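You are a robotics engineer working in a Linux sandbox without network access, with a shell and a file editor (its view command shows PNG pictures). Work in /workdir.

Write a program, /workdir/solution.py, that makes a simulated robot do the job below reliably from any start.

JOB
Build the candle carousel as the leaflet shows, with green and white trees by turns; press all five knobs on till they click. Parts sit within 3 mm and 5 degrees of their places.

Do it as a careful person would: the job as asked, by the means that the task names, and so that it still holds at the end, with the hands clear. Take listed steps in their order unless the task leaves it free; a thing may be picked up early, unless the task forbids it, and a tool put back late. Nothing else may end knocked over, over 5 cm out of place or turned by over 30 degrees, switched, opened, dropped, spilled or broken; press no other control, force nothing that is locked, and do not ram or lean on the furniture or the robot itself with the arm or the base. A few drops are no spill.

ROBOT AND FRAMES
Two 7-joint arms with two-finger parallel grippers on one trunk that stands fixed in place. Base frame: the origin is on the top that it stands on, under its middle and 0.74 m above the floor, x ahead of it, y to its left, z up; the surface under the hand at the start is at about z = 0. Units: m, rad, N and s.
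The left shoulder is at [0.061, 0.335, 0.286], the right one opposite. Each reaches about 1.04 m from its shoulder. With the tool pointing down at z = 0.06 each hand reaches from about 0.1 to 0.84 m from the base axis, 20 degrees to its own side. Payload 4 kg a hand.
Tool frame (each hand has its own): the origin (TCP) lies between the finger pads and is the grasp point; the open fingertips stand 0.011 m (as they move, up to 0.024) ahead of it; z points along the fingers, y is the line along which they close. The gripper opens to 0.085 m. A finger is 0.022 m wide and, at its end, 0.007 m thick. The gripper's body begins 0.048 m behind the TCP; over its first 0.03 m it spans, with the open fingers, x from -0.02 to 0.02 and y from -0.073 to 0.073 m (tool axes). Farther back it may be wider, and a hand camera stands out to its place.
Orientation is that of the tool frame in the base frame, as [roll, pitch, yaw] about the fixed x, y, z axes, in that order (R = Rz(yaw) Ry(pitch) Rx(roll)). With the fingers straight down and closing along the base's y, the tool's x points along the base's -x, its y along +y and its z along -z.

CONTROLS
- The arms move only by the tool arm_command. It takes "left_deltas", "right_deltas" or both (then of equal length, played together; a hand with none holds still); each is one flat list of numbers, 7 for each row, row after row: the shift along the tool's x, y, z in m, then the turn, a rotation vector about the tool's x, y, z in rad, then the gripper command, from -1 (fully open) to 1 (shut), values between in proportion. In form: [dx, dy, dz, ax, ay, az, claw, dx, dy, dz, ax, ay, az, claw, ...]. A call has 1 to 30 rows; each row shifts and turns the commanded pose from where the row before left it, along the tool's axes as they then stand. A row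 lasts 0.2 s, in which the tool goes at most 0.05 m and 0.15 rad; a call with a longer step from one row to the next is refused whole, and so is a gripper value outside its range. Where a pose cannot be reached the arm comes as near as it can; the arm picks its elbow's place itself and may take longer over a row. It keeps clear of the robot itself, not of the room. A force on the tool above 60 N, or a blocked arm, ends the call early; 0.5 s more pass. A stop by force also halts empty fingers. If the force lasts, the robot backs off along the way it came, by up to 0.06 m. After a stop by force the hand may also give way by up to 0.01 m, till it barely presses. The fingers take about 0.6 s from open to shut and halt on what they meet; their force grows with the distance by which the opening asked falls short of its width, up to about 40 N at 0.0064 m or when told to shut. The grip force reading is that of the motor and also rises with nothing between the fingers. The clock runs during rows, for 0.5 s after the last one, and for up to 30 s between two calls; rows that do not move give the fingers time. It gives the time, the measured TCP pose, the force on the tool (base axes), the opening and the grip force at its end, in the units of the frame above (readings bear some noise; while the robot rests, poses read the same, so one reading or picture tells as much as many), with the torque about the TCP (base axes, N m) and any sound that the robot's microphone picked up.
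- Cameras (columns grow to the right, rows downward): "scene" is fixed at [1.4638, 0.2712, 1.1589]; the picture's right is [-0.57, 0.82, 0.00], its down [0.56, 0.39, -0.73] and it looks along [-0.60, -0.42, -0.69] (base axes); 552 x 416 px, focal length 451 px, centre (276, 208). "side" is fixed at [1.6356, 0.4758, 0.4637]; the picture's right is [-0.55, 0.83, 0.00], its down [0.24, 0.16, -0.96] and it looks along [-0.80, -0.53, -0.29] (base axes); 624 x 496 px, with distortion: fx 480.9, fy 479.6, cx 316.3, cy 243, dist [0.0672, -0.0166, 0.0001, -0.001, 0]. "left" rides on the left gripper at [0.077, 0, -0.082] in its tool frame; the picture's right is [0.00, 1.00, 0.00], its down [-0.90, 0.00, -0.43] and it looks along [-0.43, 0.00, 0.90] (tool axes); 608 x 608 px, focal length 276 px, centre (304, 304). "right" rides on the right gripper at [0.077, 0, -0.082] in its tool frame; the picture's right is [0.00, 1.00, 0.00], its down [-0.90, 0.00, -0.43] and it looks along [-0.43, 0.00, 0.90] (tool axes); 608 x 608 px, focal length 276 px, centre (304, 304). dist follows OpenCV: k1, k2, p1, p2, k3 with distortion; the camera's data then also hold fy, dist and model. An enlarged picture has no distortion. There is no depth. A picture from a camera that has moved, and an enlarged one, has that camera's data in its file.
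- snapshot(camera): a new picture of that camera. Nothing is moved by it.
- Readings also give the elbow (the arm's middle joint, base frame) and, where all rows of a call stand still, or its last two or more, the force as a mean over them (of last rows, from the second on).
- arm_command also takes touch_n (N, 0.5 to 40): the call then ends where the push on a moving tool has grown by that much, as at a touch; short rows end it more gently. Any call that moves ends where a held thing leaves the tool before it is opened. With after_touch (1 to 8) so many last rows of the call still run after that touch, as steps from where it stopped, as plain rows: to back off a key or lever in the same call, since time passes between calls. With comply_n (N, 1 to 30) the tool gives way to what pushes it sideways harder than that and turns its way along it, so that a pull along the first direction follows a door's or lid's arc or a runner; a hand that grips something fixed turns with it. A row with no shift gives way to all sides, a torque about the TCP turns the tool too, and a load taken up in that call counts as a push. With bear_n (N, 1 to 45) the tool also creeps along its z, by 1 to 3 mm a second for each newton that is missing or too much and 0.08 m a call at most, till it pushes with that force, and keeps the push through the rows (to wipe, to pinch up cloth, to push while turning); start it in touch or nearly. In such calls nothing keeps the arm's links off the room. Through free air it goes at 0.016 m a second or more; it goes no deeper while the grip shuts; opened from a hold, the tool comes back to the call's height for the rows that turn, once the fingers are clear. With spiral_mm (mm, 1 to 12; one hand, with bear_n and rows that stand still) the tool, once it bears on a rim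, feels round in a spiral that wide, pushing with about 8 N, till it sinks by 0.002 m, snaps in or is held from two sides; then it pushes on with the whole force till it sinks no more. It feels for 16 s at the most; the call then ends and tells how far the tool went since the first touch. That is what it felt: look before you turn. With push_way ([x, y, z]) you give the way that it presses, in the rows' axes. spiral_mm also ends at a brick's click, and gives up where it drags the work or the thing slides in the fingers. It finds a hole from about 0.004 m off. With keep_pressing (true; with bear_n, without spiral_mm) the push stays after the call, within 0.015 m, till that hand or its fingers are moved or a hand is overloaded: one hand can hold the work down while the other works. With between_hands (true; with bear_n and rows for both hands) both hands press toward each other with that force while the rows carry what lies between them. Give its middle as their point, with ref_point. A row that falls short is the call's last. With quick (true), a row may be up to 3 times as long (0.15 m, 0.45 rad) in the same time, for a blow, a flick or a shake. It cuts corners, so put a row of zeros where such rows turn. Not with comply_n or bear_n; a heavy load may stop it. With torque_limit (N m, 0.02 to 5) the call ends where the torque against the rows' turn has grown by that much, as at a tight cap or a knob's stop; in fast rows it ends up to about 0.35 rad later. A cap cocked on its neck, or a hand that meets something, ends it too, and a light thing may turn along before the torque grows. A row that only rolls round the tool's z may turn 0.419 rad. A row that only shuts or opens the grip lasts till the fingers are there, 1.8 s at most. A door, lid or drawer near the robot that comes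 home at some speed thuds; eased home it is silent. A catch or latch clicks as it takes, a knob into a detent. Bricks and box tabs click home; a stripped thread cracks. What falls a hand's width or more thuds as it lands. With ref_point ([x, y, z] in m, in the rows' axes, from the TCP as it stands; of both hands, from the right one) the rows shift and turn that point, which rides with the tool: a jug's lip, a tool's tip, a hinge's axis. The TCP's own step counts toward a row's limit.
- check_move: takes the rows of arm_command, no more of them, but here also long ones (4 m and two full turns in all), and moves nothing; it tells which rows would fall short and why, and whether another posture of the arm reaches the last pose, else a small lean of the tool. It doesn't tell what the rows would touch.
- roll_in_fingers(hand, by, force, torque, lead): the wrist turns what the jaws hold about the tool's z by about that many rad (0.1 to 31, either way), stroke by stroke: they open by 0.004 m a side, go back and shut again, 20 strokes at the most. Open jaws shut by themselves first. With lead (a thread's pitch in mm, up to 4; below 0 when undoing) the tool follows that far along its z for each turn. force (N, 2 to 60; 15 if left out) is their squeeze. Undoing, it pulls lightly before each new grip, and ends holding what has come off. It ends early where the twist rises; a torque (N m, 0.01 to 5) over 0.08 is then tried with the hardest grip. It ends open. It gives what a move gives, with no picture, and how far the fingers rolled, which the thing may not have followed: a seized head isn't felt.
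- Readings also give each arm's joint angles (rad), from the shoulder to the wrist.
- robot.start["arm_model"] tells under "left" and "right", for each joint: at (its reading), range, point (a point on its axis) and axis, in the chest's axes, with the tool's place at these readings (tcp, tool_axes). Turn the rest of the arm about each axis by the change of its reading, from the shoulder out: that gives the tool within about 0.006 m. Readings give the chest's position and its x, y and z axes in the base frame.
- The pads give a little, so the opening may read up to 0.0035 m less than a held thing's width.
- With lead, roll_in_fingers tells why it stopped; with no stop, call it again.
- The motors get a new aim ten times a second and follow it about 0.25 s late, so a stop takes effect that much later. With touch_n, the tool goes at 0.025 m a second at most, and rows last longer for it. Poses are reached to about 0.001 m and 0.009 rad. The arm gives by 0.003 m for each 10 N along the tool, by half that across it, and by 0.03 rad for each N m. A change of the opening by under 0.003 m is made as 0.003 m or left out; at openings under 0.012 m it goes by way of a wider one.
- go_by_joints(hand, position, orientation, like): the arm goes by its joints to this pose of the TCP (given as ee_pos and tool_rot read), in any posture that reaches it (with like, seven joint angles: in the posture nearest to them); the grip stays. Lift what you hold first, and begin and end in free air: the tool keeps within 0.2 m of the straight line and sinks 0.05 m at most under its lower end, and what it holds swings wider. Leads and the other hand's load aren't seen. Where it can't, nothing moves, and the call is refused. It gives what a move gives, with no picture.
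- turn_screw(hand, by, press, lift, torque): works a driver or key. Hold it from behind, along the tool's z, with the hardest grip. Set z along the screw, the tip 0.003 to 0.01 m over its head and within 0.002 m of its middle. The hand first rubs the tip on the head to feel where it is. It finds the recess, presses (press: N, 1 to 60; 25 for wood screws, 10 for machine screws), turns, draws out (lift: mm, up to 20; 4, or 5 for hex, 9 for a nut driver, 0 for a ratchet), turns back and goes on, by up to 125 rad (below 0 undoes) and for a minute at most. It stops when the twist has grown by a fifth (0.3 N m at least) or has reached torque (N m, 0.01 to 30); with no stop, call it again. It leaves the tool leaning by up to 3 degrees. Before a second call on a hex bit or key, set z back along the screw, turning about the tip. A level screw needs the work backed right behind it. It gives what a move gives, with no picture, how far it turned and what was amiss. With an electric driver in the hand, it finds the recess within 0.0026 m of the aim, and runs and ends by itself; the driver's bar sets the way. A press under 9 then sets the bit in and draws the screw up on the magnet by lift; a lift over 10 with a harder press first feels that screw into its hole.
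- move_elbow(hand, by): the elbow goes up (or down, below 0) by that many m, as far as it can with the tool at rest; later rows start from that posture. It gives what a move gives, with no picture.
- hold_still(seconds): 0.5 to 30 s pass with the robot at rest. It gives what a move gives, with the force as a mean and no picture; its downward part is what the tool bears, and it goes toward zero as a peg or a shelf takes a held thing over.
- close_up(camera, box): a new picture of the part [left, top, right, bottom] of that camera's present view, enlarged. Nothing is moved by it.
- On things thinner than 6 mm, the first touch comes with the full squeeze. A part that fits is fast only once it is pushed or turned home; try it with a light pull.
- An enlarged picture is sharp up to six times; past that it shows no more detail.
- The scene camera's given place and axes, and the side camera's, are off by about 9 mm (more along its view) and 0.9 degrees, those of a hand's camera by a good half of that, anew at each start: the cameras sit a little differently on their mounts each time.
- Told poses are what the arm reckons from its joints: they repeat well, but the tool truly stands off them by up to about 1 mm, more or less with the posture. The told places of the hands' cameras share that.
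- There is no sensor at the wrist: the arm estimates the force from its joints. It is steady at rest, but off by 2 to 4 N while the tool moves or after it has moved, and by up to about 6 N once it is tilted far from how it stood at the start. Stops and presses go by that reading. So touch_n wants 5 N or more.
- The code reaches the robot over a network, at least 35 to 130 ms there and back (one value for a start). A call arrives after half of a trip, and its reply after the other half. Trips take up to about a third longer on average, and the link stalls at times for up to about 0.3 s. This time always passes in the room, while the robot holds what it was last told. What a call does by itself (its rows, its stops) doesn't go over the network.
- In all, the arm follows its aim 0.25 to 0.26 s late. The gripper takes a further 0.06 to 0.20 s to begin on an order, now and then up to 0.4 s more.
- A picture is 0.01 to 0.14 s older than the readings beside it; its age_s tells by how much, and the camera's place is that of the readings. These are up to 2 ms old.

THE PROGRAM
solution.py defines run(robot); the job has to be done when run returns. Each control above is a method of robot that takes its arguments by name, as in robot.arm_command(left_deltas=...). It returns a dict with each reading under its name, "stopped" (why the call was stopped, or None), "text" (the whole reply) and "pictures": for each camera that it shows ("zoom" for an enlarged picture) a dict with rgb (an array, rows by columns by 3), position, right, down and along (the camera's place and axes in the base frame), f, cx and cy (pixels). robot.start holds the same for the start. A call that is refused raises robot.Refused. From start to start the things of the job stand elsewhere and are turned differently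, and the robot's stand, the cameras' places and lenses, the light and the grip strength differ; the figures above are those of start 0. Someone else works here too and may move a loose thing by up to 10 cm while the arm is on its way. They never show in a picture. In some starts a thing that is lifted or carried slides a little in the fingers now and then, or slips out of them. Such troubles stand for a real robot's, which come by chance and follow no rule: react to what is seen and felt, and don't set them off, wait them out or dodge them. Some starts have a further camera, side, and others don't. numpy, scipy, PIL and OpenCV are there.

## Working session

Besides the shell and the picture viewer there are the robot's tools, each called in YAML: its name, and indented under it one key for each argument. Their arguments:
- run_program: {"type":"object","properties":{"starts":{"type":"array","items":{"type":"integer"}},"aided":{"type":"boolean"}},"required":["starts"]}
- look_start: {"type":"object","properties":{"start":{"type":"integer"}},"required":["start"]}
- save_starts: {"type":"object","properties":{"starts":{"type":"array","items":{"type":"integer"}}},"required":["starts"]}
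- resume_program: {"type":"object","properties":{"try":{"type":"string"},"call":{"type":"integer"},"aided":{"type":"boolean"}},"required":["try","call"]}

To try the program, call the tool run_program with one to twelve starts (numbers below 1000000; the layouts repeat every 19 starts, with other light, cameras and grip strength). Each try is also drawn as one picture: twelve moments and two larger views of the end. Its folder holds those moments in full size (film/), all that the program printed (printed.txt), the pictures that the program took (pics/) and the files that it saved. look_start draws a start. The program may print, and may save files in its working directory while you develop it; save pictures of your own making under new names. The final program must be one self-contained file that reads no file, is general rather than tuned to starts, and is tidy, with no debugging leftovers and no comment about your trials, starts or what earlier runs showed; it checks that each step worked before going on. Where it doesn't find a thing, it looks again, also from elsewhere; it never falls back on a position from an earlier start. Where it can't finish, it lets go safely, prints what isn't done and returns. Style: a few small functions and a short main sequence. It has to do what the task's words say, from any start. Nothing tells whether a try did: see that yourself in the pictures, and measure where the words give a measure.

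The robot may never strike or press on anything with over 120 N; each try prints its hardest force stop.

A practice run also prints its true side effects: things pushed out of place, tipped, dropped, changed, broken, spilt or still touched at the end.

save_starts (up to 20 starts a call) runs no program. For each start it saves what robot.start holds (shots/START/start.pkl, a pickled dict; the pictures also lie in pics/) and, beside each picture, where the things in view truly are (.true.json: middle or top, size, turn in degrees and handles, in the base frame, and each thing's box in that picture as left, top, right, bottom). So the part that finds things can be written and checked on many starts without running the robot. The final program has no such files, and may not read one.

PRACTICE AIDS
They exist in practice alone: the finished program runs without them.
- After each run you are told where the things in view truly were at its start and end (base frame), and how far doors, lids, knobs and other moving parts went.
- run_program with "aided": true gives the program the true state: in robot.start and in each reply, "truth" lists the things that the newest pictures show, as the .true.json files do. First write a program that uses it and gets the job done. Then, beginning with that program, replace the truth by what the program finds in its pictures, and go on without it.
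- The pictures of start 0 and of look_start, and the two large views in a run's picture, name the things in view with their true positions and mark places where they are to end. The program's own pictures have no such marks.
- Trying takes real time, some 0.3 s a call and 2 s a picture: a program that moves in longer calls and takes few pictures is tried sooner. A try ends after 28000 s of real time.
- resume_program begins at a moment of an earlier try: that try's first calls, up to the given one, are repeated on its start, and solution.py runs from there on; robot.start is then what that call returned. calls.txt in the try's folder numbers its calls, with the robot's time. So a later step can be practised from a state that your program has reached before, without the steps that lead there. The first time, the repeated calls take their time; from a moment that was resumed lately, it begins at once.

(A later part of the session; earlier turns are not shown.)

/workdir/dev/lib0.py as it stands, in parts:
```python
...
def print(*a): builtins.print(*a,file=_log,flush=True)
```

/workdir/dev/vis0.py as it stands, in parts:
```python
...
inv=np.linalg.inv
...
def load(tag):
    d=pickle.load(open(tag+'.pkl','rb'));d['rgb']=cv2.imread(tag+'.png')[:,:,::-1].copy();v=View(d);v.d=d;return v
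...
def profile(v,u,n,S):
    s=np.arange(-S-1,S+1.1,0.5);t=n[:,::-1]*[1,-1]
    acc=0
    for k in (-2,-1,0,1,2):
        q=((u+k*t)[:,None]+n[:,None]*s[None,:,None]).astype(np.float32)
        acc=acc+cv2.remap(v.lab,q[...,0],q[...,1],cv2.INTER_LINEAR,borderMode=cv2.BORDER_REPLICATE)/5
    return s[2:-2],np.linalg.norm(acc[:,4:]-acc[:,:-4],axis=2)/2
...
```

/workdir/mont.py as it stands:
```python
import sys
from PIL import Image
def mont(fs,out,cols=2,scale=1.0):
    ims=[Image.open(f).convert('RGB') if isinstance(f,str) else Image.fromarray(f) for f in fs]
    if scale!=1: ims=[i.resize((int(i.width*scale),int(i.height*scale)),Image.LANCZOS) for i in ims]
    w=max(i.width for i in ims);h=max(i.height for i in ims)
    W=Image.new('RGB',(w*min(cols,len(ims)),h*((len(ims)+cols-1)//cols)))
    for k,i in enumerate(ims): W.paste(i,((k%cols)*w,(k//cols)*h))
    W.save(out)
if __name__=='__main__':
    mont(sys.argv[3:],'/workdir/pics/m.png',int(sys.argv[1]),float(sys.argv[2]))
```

View /workdir/pics/m.png

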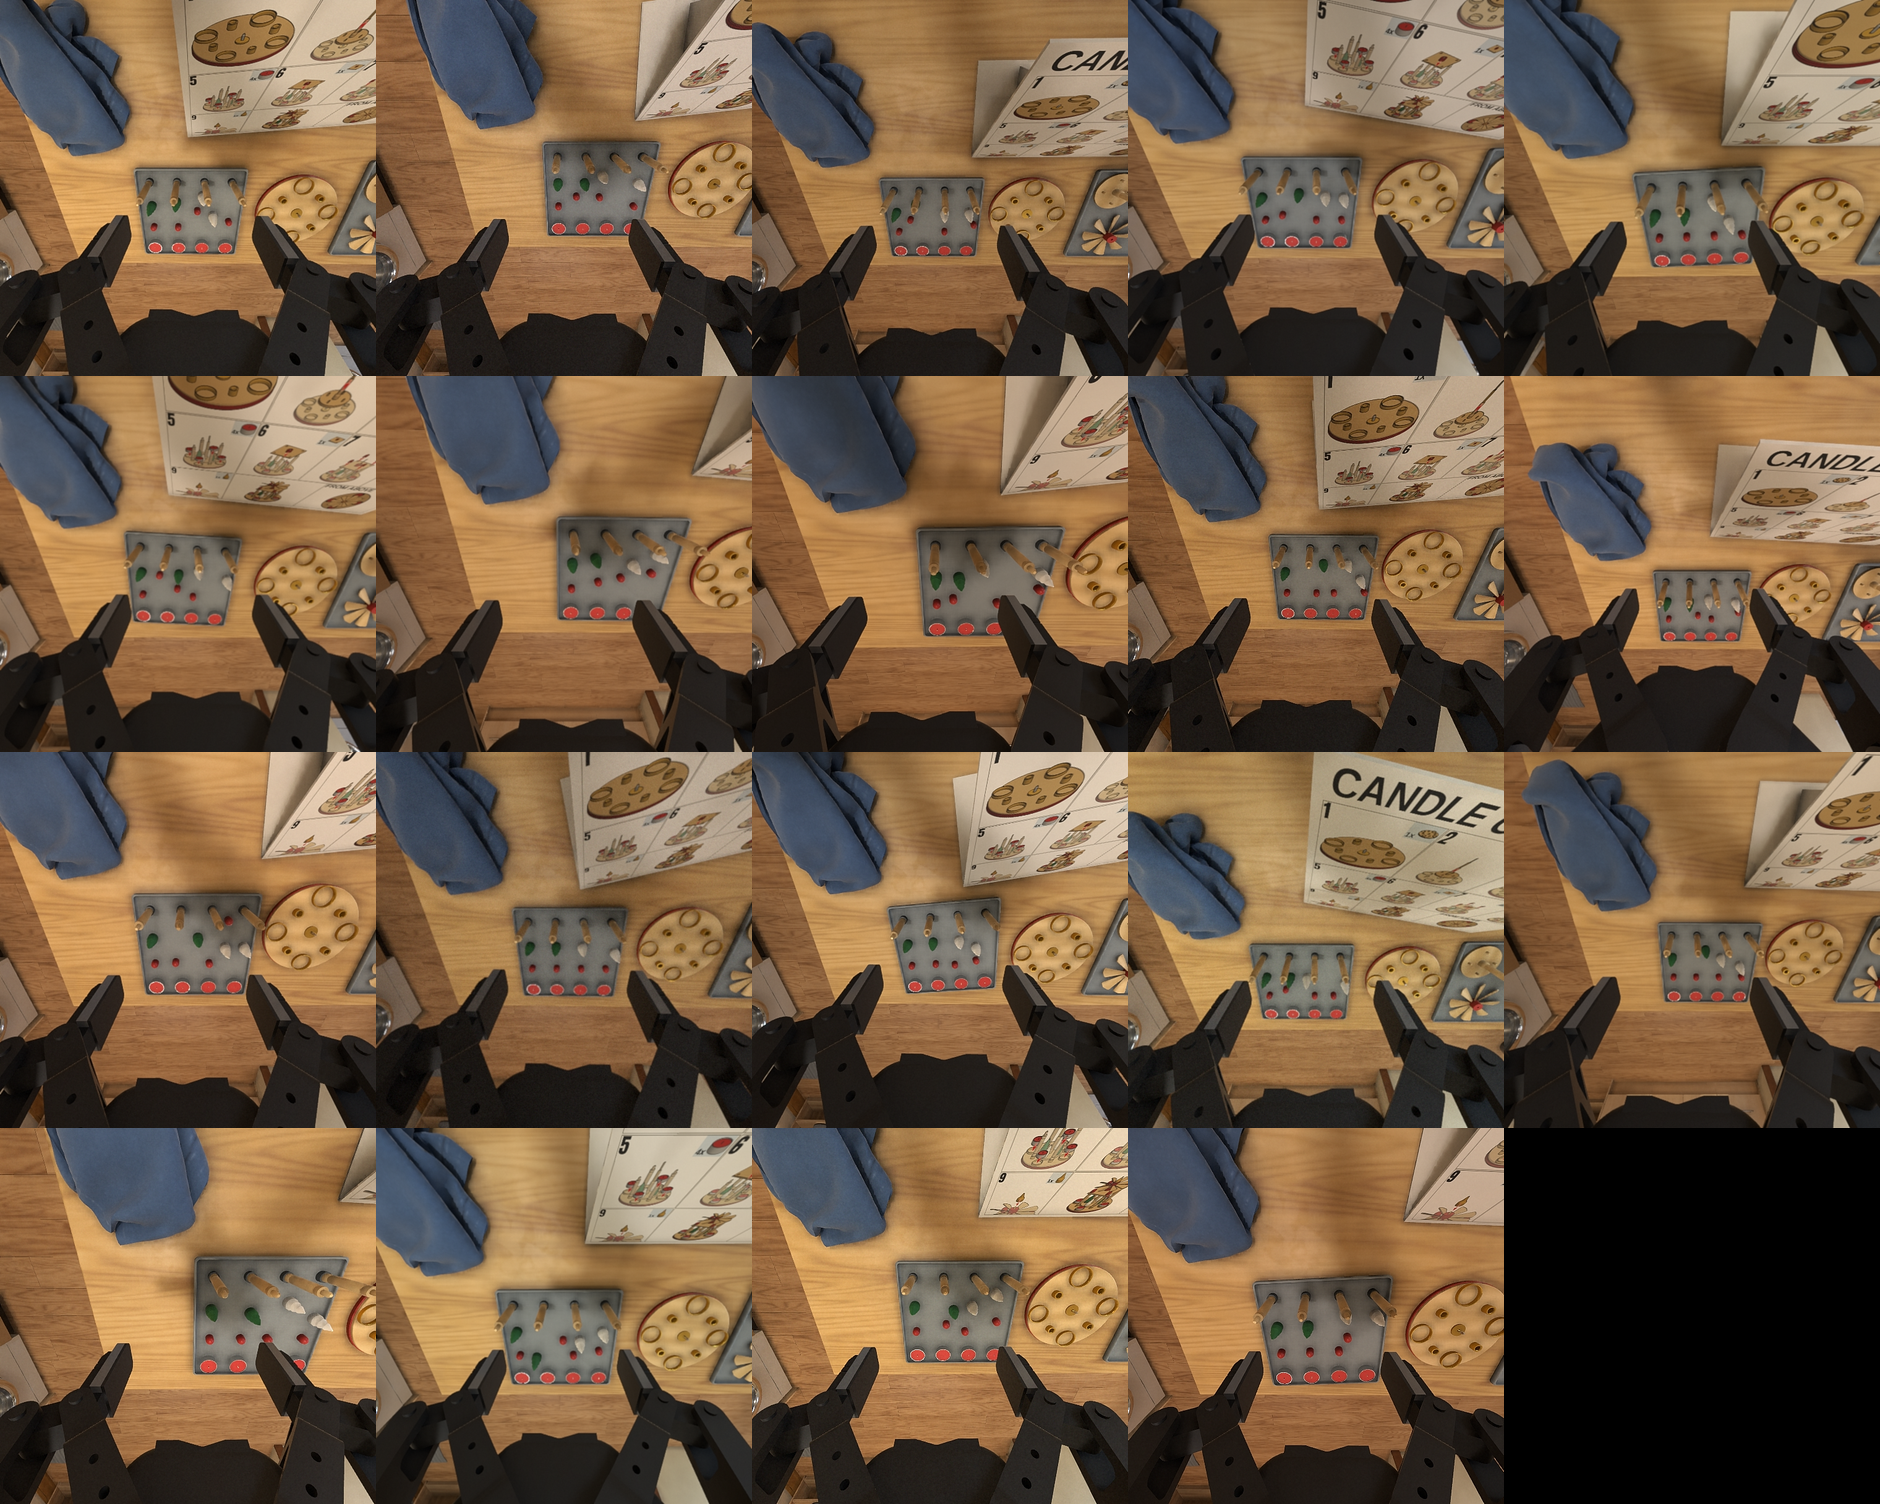

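```bash
cd /workdir; python3 - <<'E'
import json,glob,pickle,numpy as np,cv2
from scipy.spatial.transform import Rotation as Rot
np.set_printoptions(precision=1,suppress=True,linewidth=200)
for s in range(19):
    st=pickle.load(open(f'shots/{s}/start.pkl','rb'));out=[]
    for n in ('left','right'):
        p=st['pictures'][n];R=Rot.from_euler('xyz',st[n+'_tool_rot']).as_matrix()
        c=R.T@(np.array(p['position'])-st[n+'_ee_pos']);al=R.T@p['along'];ri=R.T@p['right']
        out+= [c*1e3,round(np.degrees(np.arctan2(-al[0],al[2])),1),round(np.degrees(al[1]),1),round(np.degrees(ri[0]),1),p['f'],p['rgb'].shape[:2],p['cx'],[k for k in p if k in('dist','model','fy')]]
    print(s,*out,list(st['pictures']))
E
```

```text
0 [ 77.2   0.3 -81.2] 25.5 -0.1 -0.1 275.8 (608, 608) 304.0 [] [ 77.3  -0.  -82. ] 25.6 -0.0 -0.2 275.8 (608, 608) 304.0 [] ['scene', 'right', 'left', 'side']
1 [ 76.4   0.1 -81.1] 25.5 0.1 0.0 275.8 (608, 608) 304.0 [] [ 76.9   0.7 -81.8] 25.6 -0.0 -0.0 275.8 (608, 608) 304.0 [] ['scene', 'right', 'left', 'side']
2 [ 76.3   0.5 -81.1] 25.5 0.1 0.1 275.8 (608, 608) 304.0 [] [ 76.9   0.2 -81.6] 25.5 0.0 0.1 275.8 (608, 608) 304.0 [] ['scene', 'right', 'left', 'side']
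3 [ 77.2   0.5 -81.4] 25.5 -0.0 -0.0 275.8 (608, 608) 304.0 [] [ 77.    0.  -81.8] 25.5 0.0 0.1 275.8 (608, 608) 304.0 [] ['scene', 'right', 'left', 'side']
4 [ 77.8  -0.1 -81.1] 25.6 -0.0 -0.0 275.8 (608, 608) 304.0 [] [ 76.9  -0.4 -81.9] 25.5 -0.0 -0.1 275.8 (608, 608) 304.0 [] ['scene', 'right', 'left', 'side']
5 [ 76.4  -0.4 -81.1] 25.5 0.0 0.1 275.8 (608, 608) 304.0 [] [ 76.4   0.4 -82. ] 25.4 -0.0 0.0 275.8 (608, 608) 304.0 [] ['scene', 'right', 'left', 'side']
6 [ 76.6  -0.5 -81.3] 25.3 -0.0 -0.1 275.8 (608, 608) 304.0 [] [ 76.4  -0.  -81.6] 25.3 -0.0 -0.1 275.8 (608, 608) 304.0 [] ['scene', 'right', 'left', 'side']
7 [ 76.7  -0.4 -81.2] 25.6 0.0 -0.0 275.8 (608, 608) 304.0 [] [ 76.3  -0.3 -81.6] 25.5 0.1 0.1 275.8 (608, 608) 304.0 [] ['scene', 'right', 'left', 'side']
8 [ 76.9   0.8 -81.3] 25.6 0.1 -0.0 275.8 (608, 608) 304.0 [] [ 77.3   0.  -81.9] 25.6 0.1 0.1 275.8 (608, 608) 304.0 [] ['scene', 'right', 'left', 'side']
9 [ 76.4   0.3 -81.2] 25.5 -0.1 -0.0 275.8 (608, 608) 304.0 [] [ 73.1   0.3 -73.4] 25.4 -0.2 -0.1 275.8 (608, 608) 304.0 [] ['scene', 'right', 'left', 'side']
10 [ 77.4  -0.4 -80.8] 25.5 0.0 0.0 275.8 (608, 608) 304.0 [] [ 76.8  -0.2 -81.6] 25.4 -0.0 -0.1 275.8 (608, 608) 304.0 [] ['scene', 'right', 'left', 'side']
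11 [ 77.5   0.  -81.2] 25.5 -0.0 -0.1 275.8 (608, 608) 304.0 [] [ 77.   -0.2 -81.8] 25.5 -0.1 -0.1 275.8 (608, 608) 304.0 [] ['scene', 'right', 'left', 'side']
12 [ 76.8   0.6 -81. ] 25.4 -0.0 -0.0 275.8 (608, 608) 304.0 [] [ 77.3   0.1 -82. ] 25.4 -0.1 -0.1 275.8 (608, 608) 304.0 [] ['scene', 'right', 'left', 'side']
13 [ 77.6   0.2 -81.1] 25.5 -0.0 -0.0 275.8 (608, 608) 304.0 [] [ 77.3  -0.3 -82. ] 25.4 0.1 -0.1 275.8 (608, 608) 304.0 [] ['scene', 'right', 'left', 'side']
14 [ 76.4  -0.4 -81.2] 25.5 -0.0 0.1 275.8 (608, 608) 304.0 [] [ 76.9  -0.1 -81.9] 25.5 0.0 0.1 275.8 (608, 608) 304.0 [] ['scene', 'right', 'left', 'side']
15 [ 77.    0.5 -80.6] 25.5 0.1 -0.0 275.8 (608, 608) 304.0 [] [ 77.2   0.2 -81.8] 25.5 0.1 0.0 275.8 (608, 608) 304.0 [] ['scene', 'right', 'left', 'side']
16 [ 77.   -0.8 -81.1] 25.5 -0.0 0.0 275.8 (608, 608) 304.0 [] [ 76.   -0.1 -79.7] 25.5 -0.1 0.0 275.8 (608, 608) 304.0 [] ['scene', 'right', 'left', 'side']
17 [ 77.2   0.8 -81.1] 25.5 0.0 0.1 275.8 (608, 608) 304.0 [] [ 77.5   0.1 -81.7] 25.5 0.1 0.0 275.8 (608, 608) 304.0 [] ['scene', 'right', 'left', 'side']
18 [ 76.7   0.6 -81.3] 25.4 0.1 0.0 275.8 (608, 608) 304.0 [] [ 77.    0.3 -81.6] 25.4 -0.0 -0.0 275.8 (608, 608) 304.0 [] ['scene', 'right', 'left', 'side']
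```

```bash
cd /workdir; python3 - <<'E'
import json,glob,pickle,numpy as np,cv2
from scipy.spatial.transform import Rotation as Rot
np.set_printoptions(precision=2,suppress=True,linewidth=200)
for f in sorted(glob.glob('runs/004_*/*.pkl'))+sorted(glob.glob('runs/007_*/*own.pkl'))+sorted(glob.glob('runs/005_*/c*.pkl'))+sorted(glob.glob('runs/008_*/z*.pkl')):
    p=pickle.load(open(f,'rb'));R=p['R']
    c=R.T@(np.array(p['position'])-p['p']);al=R.T@p['along'];ri=R.T@p['right']
    print(f,c*1e3,round(np.degrees(np.arctan2(-al[0],al[2])),2),round(np.degrees(al[1]),2),round(np.degrees(ri[0]),2),p.get('age_s'))
E
```

```text
runs/004_start1/l0.pkl [ 76.2    0.32 -81.5 ] 25.49 0.07 0.0 0.047
runs/004_start1/r0.pkl [ 77.2    0.12 -81.8 ] 25.55 0.03 -0.03 0.045
runs/004_start2/l0.pkl [ 76.2   0.5 -81.1] 25.46 0.01 0.1 0.019
runs/004_start2/r0.pkl [ 76.87   0.12 -82.01] 25.44 0.1 0.12 0.035
runs/004_start4/l0.pkl [ 77.78  -0.22 -81.41] 25.54 -0.07 -0.04 0.035
runs/004_start4/r0.pkl [ 76.96  -0.5  -81.55] 25.58 -0.06 -0.03 0.046
runs/004_start9/l0.pkl [ 76.4    0.02 -81.2 ] 25.53 -0.11 -0.04 0.039
runs/004_start9/r0.pkl [ 72.78  -0.41 -73.53] 25.48 -0.03 -0.01 0.025
runs/007_start2/candle_own.pkl [ 77.41  -0.36 -81.94] 25.49 0.12 0.2 0.023
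runs/007_start2/knob_own.pkl [ 77.31  -0.03 -81.87] 25.46 0.01 0.13 0.028
runs/007_start2/pillar_own.pkl [ 77.6   -0.21 -81.6 ] 25.5 0.02 0.11 0.023
runs/007_start2/tree_own.pkl [ 77.47  -0.01 -81.71] 25.39 0.06 0.07 0.044
runs/005_start0/c00.pkl [ 76.67   0.15 -81.67] 25.43 0.02 -0.05 0.02
runs/005_start0/c01.pkl [ 76.57   0.01 -81.55] 25.46 -0.03 -0.12 0.023
runs/005_start0/c02.pkl [ 76.82  -0.09 -81.81] 25.42 -0.0 -0.1 0.017
runs/005_start0/c03.pkl [ 76.72   0.27 -82.31] 25.46 -0.07 -0.09 0.02
runs/005_start0/c04.pkl [ 76.61   0.3  -81.77] 25.46 -0.09 -0.12 0.036
runs/005_start0/c05.pkl [ 76.85   0.41 -81.93] 25.52 -0.1 -0.05 0.029
runs/005_start0/c06.pkl [ 76.5    0.01 -82.02] 25.39 -0.02 -0.07 0.043
runs/005_start0/c07.pkl [ 76.96  -0.34 -81.95] 25.47 0.02 -0.07 0.016
runs/005_start0/c08.pkl [ 76.98  -0.34 -81.95] 25.51 0.06 -0.1 0.025
runs/005_start0/c09.pkl [ 77.39  -0.1  -81.74] 25.62 -0.02 -0.05 0.024
runs/005_start0/c10.pkl [ 77.31  -0.2  -81.69] 25.58 -0.01 -0.03 0.028
runs/005_start0/c11.pkl [ 77.25  -0.51 -81.92] 25.61 0.07 -0.0 0.028
runs/005_start0/c12.pkl [ 76.55  -0.09 -82.02] 25.47 -0.02 -0.11 0.038
runs/008_start0/z00.pkl [ 76.76   0.64 -80.99] 25.55 -0.08 -0.06 0.033
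runs/008_start0/z01.pkl [ 76.89   0.78 -81.4 ] 25.55 -0.13 -0.07 0.019
runs/008_start0/z02.pkl [ 76.18   0.25 -80.95] 25.39 -0.1 -0.17 0.021
runs/008_start0/z03.pkl [ 76.2   -0.17 -81.44] 25.41 -0.06 -0.16 0.028
runs/008_start0/z04.pkl [ 76.68  -0.94 -81.21] 25.34 0.04 -0.02 0.019
runs/008_start0/z05.pkl [ 76.4   -0.35 -81.14] 25.43 -0.07 -0.08 0.046
```

```bash
mkdir -p /workdir/src && cd /workdir/src && cat > a_geom.py <<'E'
"""Builds the candle carousel. Lengths are in mm, angles in rad, poses are 4 x 4 matrices."""
import functools
import itertools

import cv2
import numpy as np
from numpy.linalg import inv, norm
from scipy.optimize import least_squares
from scipy.spatial.transform import Rotation

UP = np.array([0.0, 0.0, 1.0])
QUARTER = np.pi / 2


class Trouble(Exception):
    """A step did not work out."""


# ---------------------------------------------------------------- geometry

def pose(place=(0, 0, 0), turn=np.eye(3)):
    matrix = np.zeros(np.broadcast_shapes(np.shape(place)[:-1], turn.shape[:-2]) + (4, 4))
    matrix[..., :3, :3], matrix[..., :3, 3], matrix[..., 3, 3] = turn, place, 1
    return matrix


def twist(x):
    return pose(x[:3], Rotation.from_rotvec(x[3:]).as_matrix())


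def untwist(matrix):
    return np.r_[matrix[:3, 3], Rotation.from_matrix(matrix[:3, :3]).as_rotvec()]


def spun(angle, place=(0, 0, 0)):
    return twist([*place, 0, 0, angle])


def raised(matrix, height):
    return pose(np.multiply.outer(height, UP)) @ matrix


def put(matrix, points):
    return points @ matrix[..., :3, :3].swapaxes(-1, -2) + matrix[..., None, :3, 3]


def unit(vectors):
    return vectors / np.maximum(norm(vectors, axis=-1, keepdims=True), 1e-9)


def polar(radius, angle, height=0.0):
    return np.stack(np.broadcast_arrays(radius * np.cos(angle), radius * np.sin(angle), height), -1)


def wrapped(angle, period=2 * np.pi):
    return (angle + period / 2) % period - period / 2


def line(a, b, step):
    return np.linspace(a, b, int(np.ceil(norm(np.subtract(b, a)) / step)) + 1)


def circle(radius, step):
    return np.linspace(0, 2 * np.pi, int(2 * np.pi * radius / step) + 6, endpoint=False)


def grid(*axes):
    return np.stack(np.meshgrid(*axes, indexing="ij"), -1).reshape(-1, len(axes)).astype(float)


def plate(half_x, half_y, height):
    return np.array([(x * half_x, y * half_y, height) for x, y in ((1, 1), (-1, 1), (-1, -1), (1, -1))])


def box(*spans):
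    corners = grid(*spans)
    return [corners[list(side)] for side in
            ((0, 1, 3, 2), (4, 5, 7, 6), (0, 1, 5, 4), (2, 3, 7, 6), (0, 2, 6, 4), (1, 3, 7, 5))]


class Lathe:
    """A turned body: a closed, counter-clockwise (radius, height) profile about an upright axis."""

    def __init__(self, *profile, at=(0, 0, 0)):
        self.profile, self.at = np.array(profile, float), np.array(at, float)
        self.sides = np.roll(self.profile, -1, 0) - self.profile
        self.normals = unit(self.sides[:, ::-1] * (1, -1))
        section = np.zeros((self.profile.max(0)[::-1] * 10 + 4).astype(int), np.uint8)
        cv2.fillPoly(section, [np.round(self.profile * 10).astype(np.int32)], 1)
        self.section = cv2.erode(section, np.ones((3, 3))) > 0

    def cloud(self, step):
        rings = np.vstack([line(a, a + side, step) for a, side in zip(self.profile, self.sides)
                           if a[0] or side[0]])
        return self.at + np.vstack([polar(r, circle(r, step), z) for r, z in rings])

    def edges(self, eye, step):
        """Yields points and tangents of the creases and silhouettes that face the eye."""
        eye = eye - self.at
        distance, bearing = max(norm(eye[:2]), 1e-6), np.arctan2(eye[1], eye[0])
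        for (r, z), side, before, after in zip(self.profile, self.sides, np.roll(self.normals, 1, 0),
                                               self.normals):
            if r == 0:
                continue
            angle = circle(r, step)
            facing = [n[0] * (distance * np.cos(angle - bearing) - r) + n[1] * (eye[2] - z) > 0
                      for n in (before, after)]
            convex, sharp = before[0] * after[1] > before[1] * after[0], before @ after < 0.8
            angle = angle[(facing[0] != facing[1]) & convex | facing[0] & facing[1] & sharp]
            yield self.at + polar(r, angle, z), polar(1, angle + QUARTER)
            if side[1] > 0:
                flank = line((r, z), (r, z) + side, step)[1:-1]
                cosine = (flank @ after - after[1] * eye[2]) / (after[0] * distance)
                flank, spread = flank[abs(cosine) < 1], np.arccos(cosine[abs(cosine) < 1])
                for angle in (bearing + spread, bearing - spread):
                    yield self.at + polar(flank[:, 0], angle, flank[:, 1]), polar(side[0], angle, side[1])

    def holds(self, points):
        points = (points - self.at) * 10 + (0, 0, 0.5)
        row = np.clip(points[..., 2].astype(int), -1, len(self.section) - 1)
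        column = np.minimum(np.hypot(points[..., 0], points[..., 1]) + 0.5, self.section.shape[1] - 1)
        return self.section[row, column.astype(int)]


class Shape:
    """A rigid thing made of turned bodies and flat four-sided faces; its foot is at the origin."""

    def __init__(self, name, lathes=(), faces=(), colour=None, core=None, grip=None, period=0.0, lies=()):
        self.name, self.lathes, self.faces = name, lathes, faces
        self.colour = colour  # colour class, shown by the points of core
        self.core = core
        self.grip = grip  # width, lowest place of the fingertips, zone of the axis for the pads
        self.period = period  # turn about the axis that leaves it looking the same; 0 if round
        self.lies = lies  # tilts at which it rests on its side
        points = self.cloud(3)
        self.middle = UP * points[:, 2].max() / 2
        self.size = norm(points - self.middle, axis=1).max()

    @functools.cache
    def cloud(self, step):
        clouds = [lathe.cloud(step) for lathe in self.lathes]
        for a, b, c, d in self.faces:
            near = line(a, b, step)
            clouds += [line(p, q, step) for p, q in zip(near, np.linspace(d, c, len(near)))]
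        return np.vstack(clouds)

    def edges(self, eye, step):
        """Points and tangents of the edges that an eye at this place sees."""
        found = [edge for lathe in self.lathes for edge in lathe.edges(eye, step)]
        for face in self.faces:
            for a, b in zip(face, np.roll(face, -1, 0)):
                points = line(a, b, step)[1:-1]
                found.append((points, np.tile(b - a, (len(points), 1))))
        points, tangents = (np.vstack(x) for x in zip(*found))
        rays = points[:, None] + unit(eye - points)[:, None] * np.geomspace(0.7, 150, 36)[:, None]
        shown = np.ones(len(points), bool)
        for lathe in self.lathes:
            shown &= ~lathe.holds(rays).any(1)
        return points[shown], unit(tangents[shown])


class Part:
    """A thing in the room. One with a host (another part or a hand) moves with it."""

    def __init__(self, shape, place, host=None):
        self.shape = shape
        self.attach(host, place)

    def attach(self, host, place):
        self.host = host
        self.pose = place

    @property
    def pose(self):
        return self.host.pose @ self.local if self.host else self.local

    @pose.setter
    def pose(self, place):
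        self.local = inv(self.host.pose) @ place if self.host else place

    @property
    def middle(self):
        return put(self.pose, self.shape.middle)[0]

    def cloud(self, step):
        return put(self.pose, self.shape.cloud(step))


E
cd /workdir; cat > dev/tray.py <<'E'
import sys;sys.path.insert(0,'/workdir/dev')
from vis0 import *
import glob
CAL=pickle.load(open('/workdir/dev/cal0.pkl','rb'))
print(glob.glob('/workdir/runs/003_start0/*.pkl'))
E
python3 dev/tray.py; python3 mont.py 3 1 runs/008_start0/{fan0,fan1,fan2,roof0,tt0,tt3}.png
```

```text
['/workdir/runs/003_start0/leaf2.pkl', '/workdir/runs/003_start0/leaf1.pkl', '/workdir/runs/003_start0/leaf4.pkl', '/workdir/runs/003_start0/l0.pkl', '/workdir/runs/003_start0/leaf5.pkl', '/workdir/runs/003_start0/t0.pkl', '/workdir/runs/003_start0/leaf0.pkl', '/workdir/runs/003_start0/leaf3.pkl', '/workdir/runs/003_start0/b0.pkl', '/workdir/runs/003_start0/b2.pkl', '/workdir/runs/003_start0/b1.pkl']
```

View /workdir/pics/m.png

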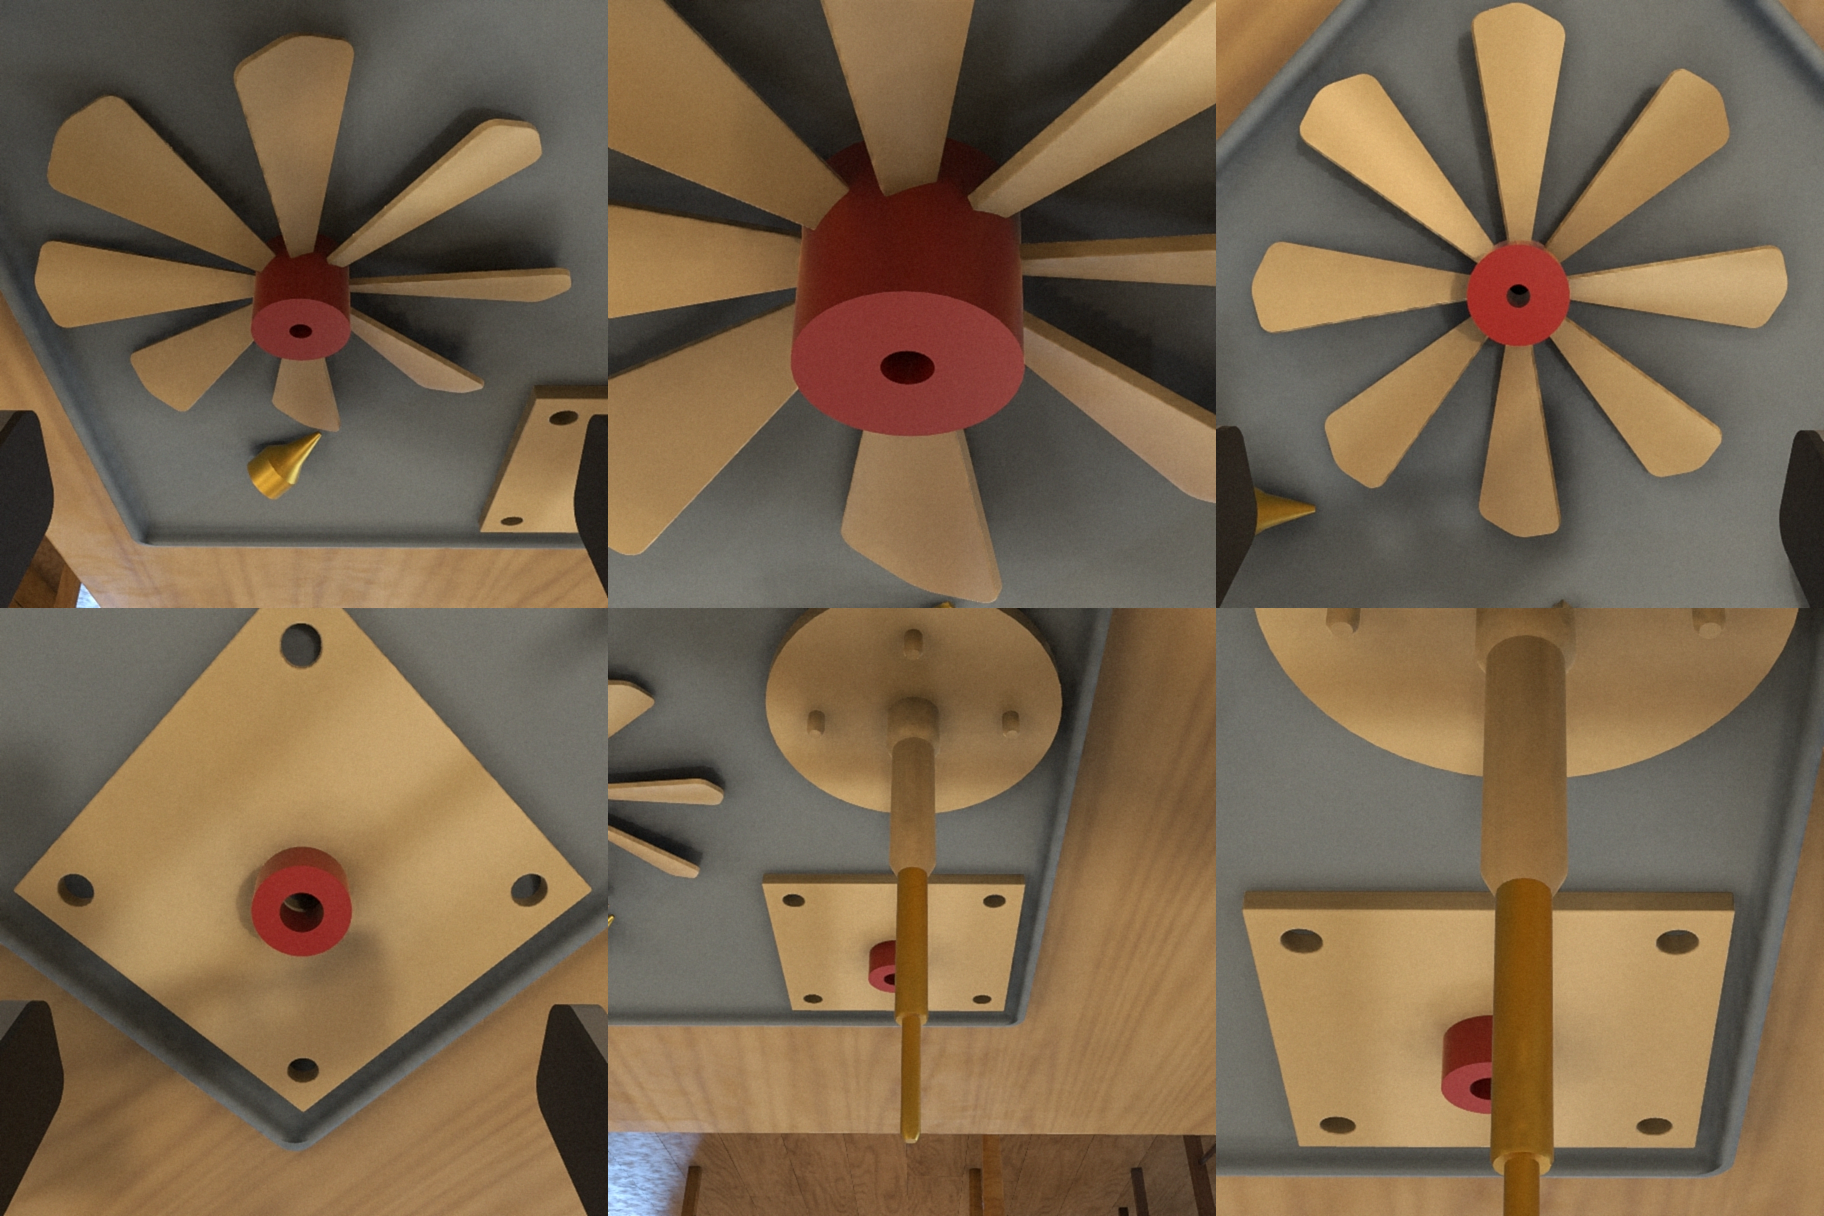

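```bash
cd /workdir/src && cat > b_parts.py <<'E'
# ---------------------------------------------------------------- the kit

def tube(inner, outer, low, high, at=(0, 0, 0)):
    return Lathe((inner, low), (outer, low), (outer, high), (inner, high), at=at)


def solid(*outline, at=(0, 0, 0)):
    return Lathe((0, outline[0][1]), *outline, (0, outline[-1][1]), at=at)


def ring(radius, height):
    return polar(radius, np.arange(16) * np.pi / 8, height)


def around(radius, first=0.0, height=0.0):
    return polar(radius, first + QUARTER * np.arange(4), height)


def tray(name, half_x, half_y):
    rim, floor = plate(half_x, half_y, 12), plate(half_x - 5, half_y - 5, 6)
    walls = [np.array([rim[k - 1], rim[k], floor[k] + 6 * UP, floor[k - 1] + 6 * UP]) for k in range(4)]
    core = grid((-half_x + 10, half_x - 10), (-80, -40, 0, 40, 80), [6])
    return Shape(name, [], [floor, *walls], "grey", core, period=np.pi)


def tree(colour):
    body = solid((12, 0), (12, 13.3), (7, 25.3), (9.85, 25.3), (4.5, 37.4), (7, 37.4), (0.7, 53))
    return Shape(colour + " tree", [body], [], colour, np.vstack([ring(8, 8), ring(4, 28)]),
                 grip=(24, 3, 0, 13), lies=(100,))


def fan():
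    blade = np.array([(13, -3.5, -1.6), (69, -11, -5.1), (69, 11, 5.1), (13, 3.5, 1.6)]) + 7 * UP
    blades = [put(spun(k * np.pi / 4), blade) for k in range(8)]
    return Shape("fan", [tube(3, 13, 0, 24)], blades, "red", ring(9, 24), grip=(26, 14, 13, 24),
                 period=np.pi / 4)


RINGS, SOCKETS, PEGS = around(78, 0, 15), around(63, QUARTER / 2, 15), around(33, 0, 6.5)
BASE = Shape("base",
             [solid((100, 0), (100, 15), (14, 15), (14, 19), (2.9, 19), (2.9, 31), (1.5, 34))]
             + [tube(20.5, 22.2, 0, 8, at) for at in RINGS] + [tube(6.3, 8.8, 0, 13, at) for at in SOCKETS],
             [], "wood", ring(40, 15), period=QUARTER)
TURNTABLE = Shape("turntable",
                  [solid((50, 0), (50, 6.5), (9, 6.5), (9, 18), (7, 24), (7, 70), (4.45, 75), (4.45, 122.4),
                         (2.45, 122.4), (2.45, 153.5), (1.5, 156))]
                  + [solid((2.95, 0), (2.95, 6.5), (1.9, 8.5), at=at) for at in PEGS],
                  [], "wood", ring(42, 6.5), grip=(9, 100, 100, 122), period=QUARTER)
GREEN_TREE, WHITE_TREE = tree("green"), tree("white")
PILLAR = Shape("pillar",
               [solid((4, 0), (5, 1), (5, 10.5), (7.5, 10.5), (7.5, 18), (5.75, 21.3), (7.5, 24.3), (7.5, 80),
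                      (5.75, 83), (7.5, 86), (7.5, 96), (3.8, 96), (3.8, 108), (2, 111))],
               [], "wood", np.vstack([ring(4, z) for z in (30, 55, 90)]), grip=(15, 62, 62, 96), lies=(90,))
CANDLE = Shape("candle",
               [Lathe((0, 0), (17.6, 0), (19, 1), (19, 17), (18.3, 17), (18.3, 15.3), (0, 15.3))],
               [], "red", ring(14, 15.3), grip=(38, 9.5, 1, 17))
ROOF = Shape("roof",
             [tube(5.66, 13, 6, 20)] + [tube(5, 5.01, 0, 6, at) for at in around(63, QUARTER / 2)],
             [plate(57, 57, 6)], "red", ring(9.5, 20), grip=(26, 8, 6, 20), period=QUARTER)
KNOB = Shape("knob", [solid((9, 0), (9, 10), (8.5, 14), (7.5, 16.2), (6, 18), (3, 20), (0.5, 20.5))],
             [], "red", np.vstack([ring(6, 5), ring(5, 14)]), grip=(18, 2, 0, 11), lies=(90,))
FAN = fan()
TOP_KNOB = Shape("top knob", [solid((9, 0), (9, 10), (5, 16.3), (0.8, 31.2))],
                 [], "wood", np.vstack([ring(6, 5), ring(2, 18)]), grip=(18, 2, 0, 10), lies=(90, 111))
SMALL_TRAY, LARGE_TRAY = tray("small tray", 130, 130), tray("large tray", 150, 150)


def fingertip(opening):
    """How far the fingertips stand ahead of the grasp point."""
    return min(24.0, np.sqrt(57.1 ** 2 - (opening / 2 - 5) ** 2) - 32)


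@functools.cache
def hand(opening):
    """The hand with its cameras and wrist, in the tool frame."""
    tip, gap = fingertip(opening), opening / 2
    faces = (box((-20, 20), np.array((-1, 1)) * max(gap + 33, 66), (-108, tip - 62))
             + box((-55, -30), (-22, 22), (-126, -89)) + box((65, 99), (-15, 15), (-121, -88))
             + box((0, 81), (-47, 47), (-174, -144)))
    for side in (-1, 1):
        faces += (box((-11, 11), (side * gap, side * (gap + 7)), (tip - 38, tip))
                  + box((-8, 8), (side * (gap + 7), side * (gap + 14.5)), (tip - 45, tip - 5))
                  + box((-14, 14), (side * (gap + 2), side * (gap + 33)), (tip - 64, tip - 40)))
    wrist = solid((46, 0), (46, 215), (38, 215), (38, 252), at=(0, 0, -360))
    return Shape("hand", [wrist], faces)


E
cat > c_vision.py <<'E'
# ---------------------------------------------------------------- seeing

class View:
    """A picture, where it was taken from, and the things that may hide others in it."""

    def __init__(self, picture, camera, screens=()):
        self.camera, self.eye, self.screens = camera, camera[:3, 3], screens
        self.f, self.centre = picture["f"], np.array([picture["cx"], picture["cy"]]) - 0.5
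        lab = cv2.cvtColor(np.asarray(picture["rgb"], np.float32) / 255, cv2.COLOR_RGB2Lab)
        self.lab = cv2.GaussianBlur(lab, (0, 0), 0.8)
        self.limit = np.array(lab.shape[1::-1]) - 1

    def pixels(self, points):
        local = (points - self.eye) @ self.camera[:3, :3]
        return self.f * local[..., :2] / np.maximum(local[..., 2:], 1) + self.centre

    def cast(self, pixels, height):
        rays = np.c_[(pixels - self.centre) / self.f, np.ones(len(pixels))] @ self.camera[:3, :3].T
        return self.eye + rays * ((height - self.eye[2]) / np.minimum(rays[:, 2], -1e-6))[:, None]

    def scale(self, point):
        return self.f / norm(point - self.eye)

    def read(self, image, pixels, *layer):
        x, y = np.moveaxis(np.clip(pixels + 0.5, 0, self.limit).astype(int), -1, 0)
        return image[(*layer, y, x)]

    @functools.cached_property
    def colours(self):
        light, a, b = cv2.split(cv2.GaussianBlur(self.lab, (0, 0), 1.2))
        chroma, hue = np.hypot(a, b), np.degrees(np.arctan2(b, a))
        return {"red": (a > 14) & (hue < 48), "green": (a < -7) & (hue > 115),
                "wood": (chroma > 13) & (hue > 52) & (hue < 105),
                "white": (chroma < 24) & (b > 2) & (light > 35), "grey": (chroma < 11) & (light > 14)}

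    @functools.cached_property
    def edge_maps(self):
        """Edge strength from 0 to 1, for eight directions of the edge's normal."""
        dx, dy = (cv2.Sobel(self.lab, -1, i, 1 - i, scale=1 / 8) for i in (1, 0))
        slopes = np.array([norm(dx * np.cos(a) + dy * np.sin(a), axis=2) for a in np.arange(8) * np.pi / 8])
        slopes = np.maximum(slopes - np.roll(slopes, 4, 0), 0).astype(np.float32)
        return slopes / (slopes + 1.5)

    def unhidden(self, points, part):
        """Which points lie inside the picture with no other known thing in front of them."""
        cell = 0.012 * self.f
        depth = np.full((self.limit[::-1] / cell + 4).astype(int), 1e4, np.float32)

        def cells(cloud):
            index = np.clip(self.pixels(cloud) / cell + 2, 0, np.array(depth.shape[::-1]) - 1).astype(int)
            return index[:, 1], index[:, 0]

        for other in self.screens:
            if other is not part and other.shape.colour != "grey":
                cloud = other.cloud(2)
                np.minimum.at(depth, cells(cloud), norm(cloud - self.eye, axis=1))
        pixels = self.pixels(points)
        return ((pixels > 4).all(1) & (pixels < self.limit - 4).all(1)
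                & (cv2.erode(depth, np.ones((3, 3)))[cells(points)] > norm(points - self.eye, axis=1) - 8))

    def outline(self, part, spacing):
        """The part's visible edges, about spacing pixels apart: points and normals in the picture."""
        step = spacing / self.scale(part.middle)
        points, tangents = part.shape.edges(put(inv(part.pose), self.eye)[0], step)
        points, tangents = put(part.pose, points), tangents @ part.pose[:3, :3].T
        shown = self.unhidden(points, part)
        along = unit(self.pixels(points + 0.1 * tangents) - self.pixels(points))
        return points[shown], along[shown, ::-1] * (1, -1)

    def nearest_edges(self, pixels, normals, spread):
        """For each pixel: how far along its normal the likeliest edge lies, and how clear that is."""
        steps = np.arange(-3 * spread - 3, 3 * spread + 3.1, 0.5)
        spots = (pixels[:, None] + normals[:, None] * steps[:, None]).astype(np.float32)
        sideways = (normals[:, None, ::-1] * (1, -1)).astype(np.float32)
        across = sum(cv2.remap(self.lab, spots + k * sideways, None, cv2.INTER_LINEAR,
                               borderMode=cv2.BORDER_REPLICATE) for k in range(-2, 3))
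        slope = norm(across[:, 4:] - across[:, :-4], axis=2) / 10
        before, here, after, steps = slope[:, :-2], slope[:, 1:-1], slope[:, 2:], steps[3:-3]
        peaks = (here >= before) & (here >= after)
        offsets = steps + peaks * 0.25 * (before - after) / np.minimum(before - 2 * here + after, -1e-6)
        clarity = peaks * (here / (here + 2)) ** 2 * np.exp(-0.5 * (offsets / spread) ** 2)
        best = np.arange(len(pixels)), clarity.argmax(1)
        return offsets[best], clarity[best]

    def sweep(self, part, shifts, slack):
        """How well the part's edges match at each of these shifts, give or take slack."""
        points, normals = self.outline(part, 8)
        if len(points) < 8:
            return np.zeros(len(shifts))
        keep = slice(None, None, len(points) // 120 + 1)
        layers = np.round(np.arctan2(normals[keep, 1], normals[keep, 0]) * 8 / np.pi).astype(int) % 8
        maps = self.widened(int(np.ceil(slack * self.scale(part.middle))))
        return self.read(maps, self.pixels(points[keep] + shifts[:, None]), layers).mean(1)

    @functools.lru_cache(4)
    def widened(self, pixels):
        return np.array([cv2.blur(cv2.dilate(layer, np.ones((2 * pixels + 1,) * 2)), (pixels | 1,) * 2)
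                         for layer in self.edge_maps])

    def tint(self, part, shifts=np.zeros((1, 3))):
        """The share of the part's core that shows its colour, at each of these shifts."""
        core = put(part.pose, part.shape.core) + shifts[:, None]
        return self.read(self.colours[part.shape.colour], self.pixels(core)).mean(1)


def fit(views, part, sigma, frame=None):
    """Moves the part's edges onto those in the views. Sigma is how far it may shift and turn in frame.

    Returns how well it then matches (0 to 1) and how firmly each way of moving is fixed."""
    frame = pose(part.middle) if frame is None else frame
    sigma, start, x = np.array(sigma), inv(frame) @ part.pose, np.zeros(6)
    for spreads in ((5, 3, 2), (2, 1.4, 1)):
        outlines = [(view, put(inv(part.pose), points), normals) for view in views
                    for points, normals in [view.outline(part, 4)] if len(points) > 12]
        if not outlines:
            return 0.0, np.diag(sigma ** -2.0)
        for spread in spreads:
            slopes, offsets, clarity = [], [], []
            nudged = frame @ np.array([twist(x + d) for d in np.diag(sigma * 1e-3)]) @ start
            for view, points, normals in outlines:
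                pixels = view.pixels(put(part.pose, points))
                slopes.append(((view.pixels(put(nudged, points)) - pixels) * normals).sum(2).T * 1e3)
                for pile, values in zip((offsets, clarity), view.nearest_edges(pixels, normals, spread)):
                    pile.append(values)
            slopes, offsets, clarity = (np.concatenate(pile) for pile in (slopes, offsets, clarity))
            change = np.zeros(6)
            for _ in range(6):
                weights = 0.3 * clarity / (spread ** 2 + 3 * (offsets - slopes @ change) ** 2)
                firmness = slopes.T @ (slopes * weights[:, None]) + np.eye(6)
                change = np.linalg.solve(firmness, slopes.T @ (weights * offsets) - x / sigma)
            x += change * sigma
            part.pose = frame @ twist(x) @ start
    return clarity.mean(), firmness / np.outer(sigma, sigma)


E
cat > /workdir/dev/t.py <<'E'
import sys,pickle,glob,time,json
src=''.join(open(f).read() for f in sorted(glob.glob('/workdir/src/[a-z]_*.py')))
open('/workdir/dev/sol.py','w').write(src)
sys.path.insert(0,'/workdir/dev');sys.path.insert(0,'/workdir')
from sol import *
np.set_printoptions(precision=2,suppress=True,linewidth=200)
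CAL=pickle.load(open('/workdir/dev/cal0.pkl','rb'))
for k in CAL: CAL[k]=CAL[k].copy();CAL[k][:3,3]*=1e3
def oldview(tag,arm=None,screens=(),hand_too=True):
    d=pickle.load(open('/workdir/'+tag+'.pkl','rb'));d['rgb']=cv2.imread('/workdir/'+tag+'.png')[:,:,::-1].copy()
    cam=pose(np.array(d['position'])*1e3,Rotation.from_matrix(np.column_stack([d['right'],d['down'],d['along']])).as_matrix())
    if arm: cam=cam@CAL[arm]
    sc=list(screens)
    if 'p' in d and hand_too: sc.append(Part(hand(round(d.get('w',.085)*1e3)),pose(np.array(d['p'])*1e3,d['R'])))
    v=View(d,cam,sc);v.rgb=d['rgb'];v.d=d;return v
def draw(v,parts,k=1):
    im=cv2.resize(v.rgb,None,fx=k,fy=k,interpolation=cv2.INTER_CUBIC)
    for p in parts:
        P,n=v.outline(p,4)
        if len(P)==0: continue
        u=v.pixels(P);d,w=v.nearest_edges(u,n,1)
        for a,b in zip(u,w): cv2.circle(im,tuple(np.round(((a+.5)*k-.5)*16).astype(int)),12,(0,255,255) if b>0.1 else (255,0,255),-1,cv2.LINE_AA,4)
    return im
def show(ims,cols=3,scale=1,out='/workdir/pics/m.png'):
    ims=[cv2.resize(i,None,fx=scale,fy=scale,interpolation=cv2.INTER_AREA) if scale!=1 else i for i in ims]
    while len(ims)%cols: ims.append(np.zeros_like(ims[0]))
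    cv2.imwrite(out,np.vstack([np.hstack(ims[i:i+cols]) for i in range(0,len(ims),cols)])[:,:,::-1])
def desc(T): 
    return '%s tilt %.1f dir %.0f yaw %.1f'%(T[:3,3].round(2),np.degrees(np.arccos(np.clip(T[2,2],-1,1))),np.degrees(np.arctan2(T[1,2],T[0,2])),np.degrees(np.arctan2(T[1,0],T[0,0])))
E
cat > /workdir/dev/t1.py <<'E'
from t import *
S=[3,3,1,.001,.001,.05];ims=[]
for shape,T,tags,arm in [(FAN,spun(0,(690,210,6)),['fan0','fan2','fan3'],'left'),(ROOF,spun(0,(554,327,6)),['roof0','roof1'],'left'),(TURNTABLE,spun(0,(545,173,6)),['tt0','tt1'],'left'),(BASE,spun(0.053,(623.5,-30,0)),['z00','z03'],'left')]:
    for tag in tags:
        v=oldview('runs/008_start0/'+tag,arm);p=Part(shape,T);t0=time.time();q,_=fit([v],p,S);print(tag,desc(p.pose),round(q,2),v.tint(p),round(time.time()-t0,2));ims.append(draw(v,[p]))
show(ims,3)
E
cd /workdir/dev && python3 t1.py
```

```text
fan0 [689.55 211.56   5.78] tilt 0.0 dir -95 yaw 0.5 0.27 [1.] 0.08
fan2 [689.47 210.53   6.09] tilt 0.0 dir 17 yaw 0.2 0.3 [1.] 0.06
fan3 [689.47 210.61   6.08] tilt 0.0 dir -80 yaw -0.9 0.34 [1.] 0.07
roof0 [553.51 327.55   5.87] tilt 0.0 dir 161 yaw -0.7 0.6 [1.] 0.07
roof1 [553.49 327.58   5.74] tilt 0.1 dir -29 yaw -0.7 0.54 [1.] 0.07
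tt0 [544.9  174.     6.34] tilt 0.1 dir -7 yaw -0.6 0.44 [1.] 0.06
tt1 [545.17 172.28   6.62] tilt 0.0 dir -1 yaw -0.0 0.49 [0.81] 0.06
z00 [623.59 -29.45   0.21] tilt 0.0 dir -164 yaw 2.8 0.48 [1.] 0.12
z03 [623.69 -29.53   0.16] tilt 0.0 dir -135 yaw 2.8 0.57 [1.] 0.14
```

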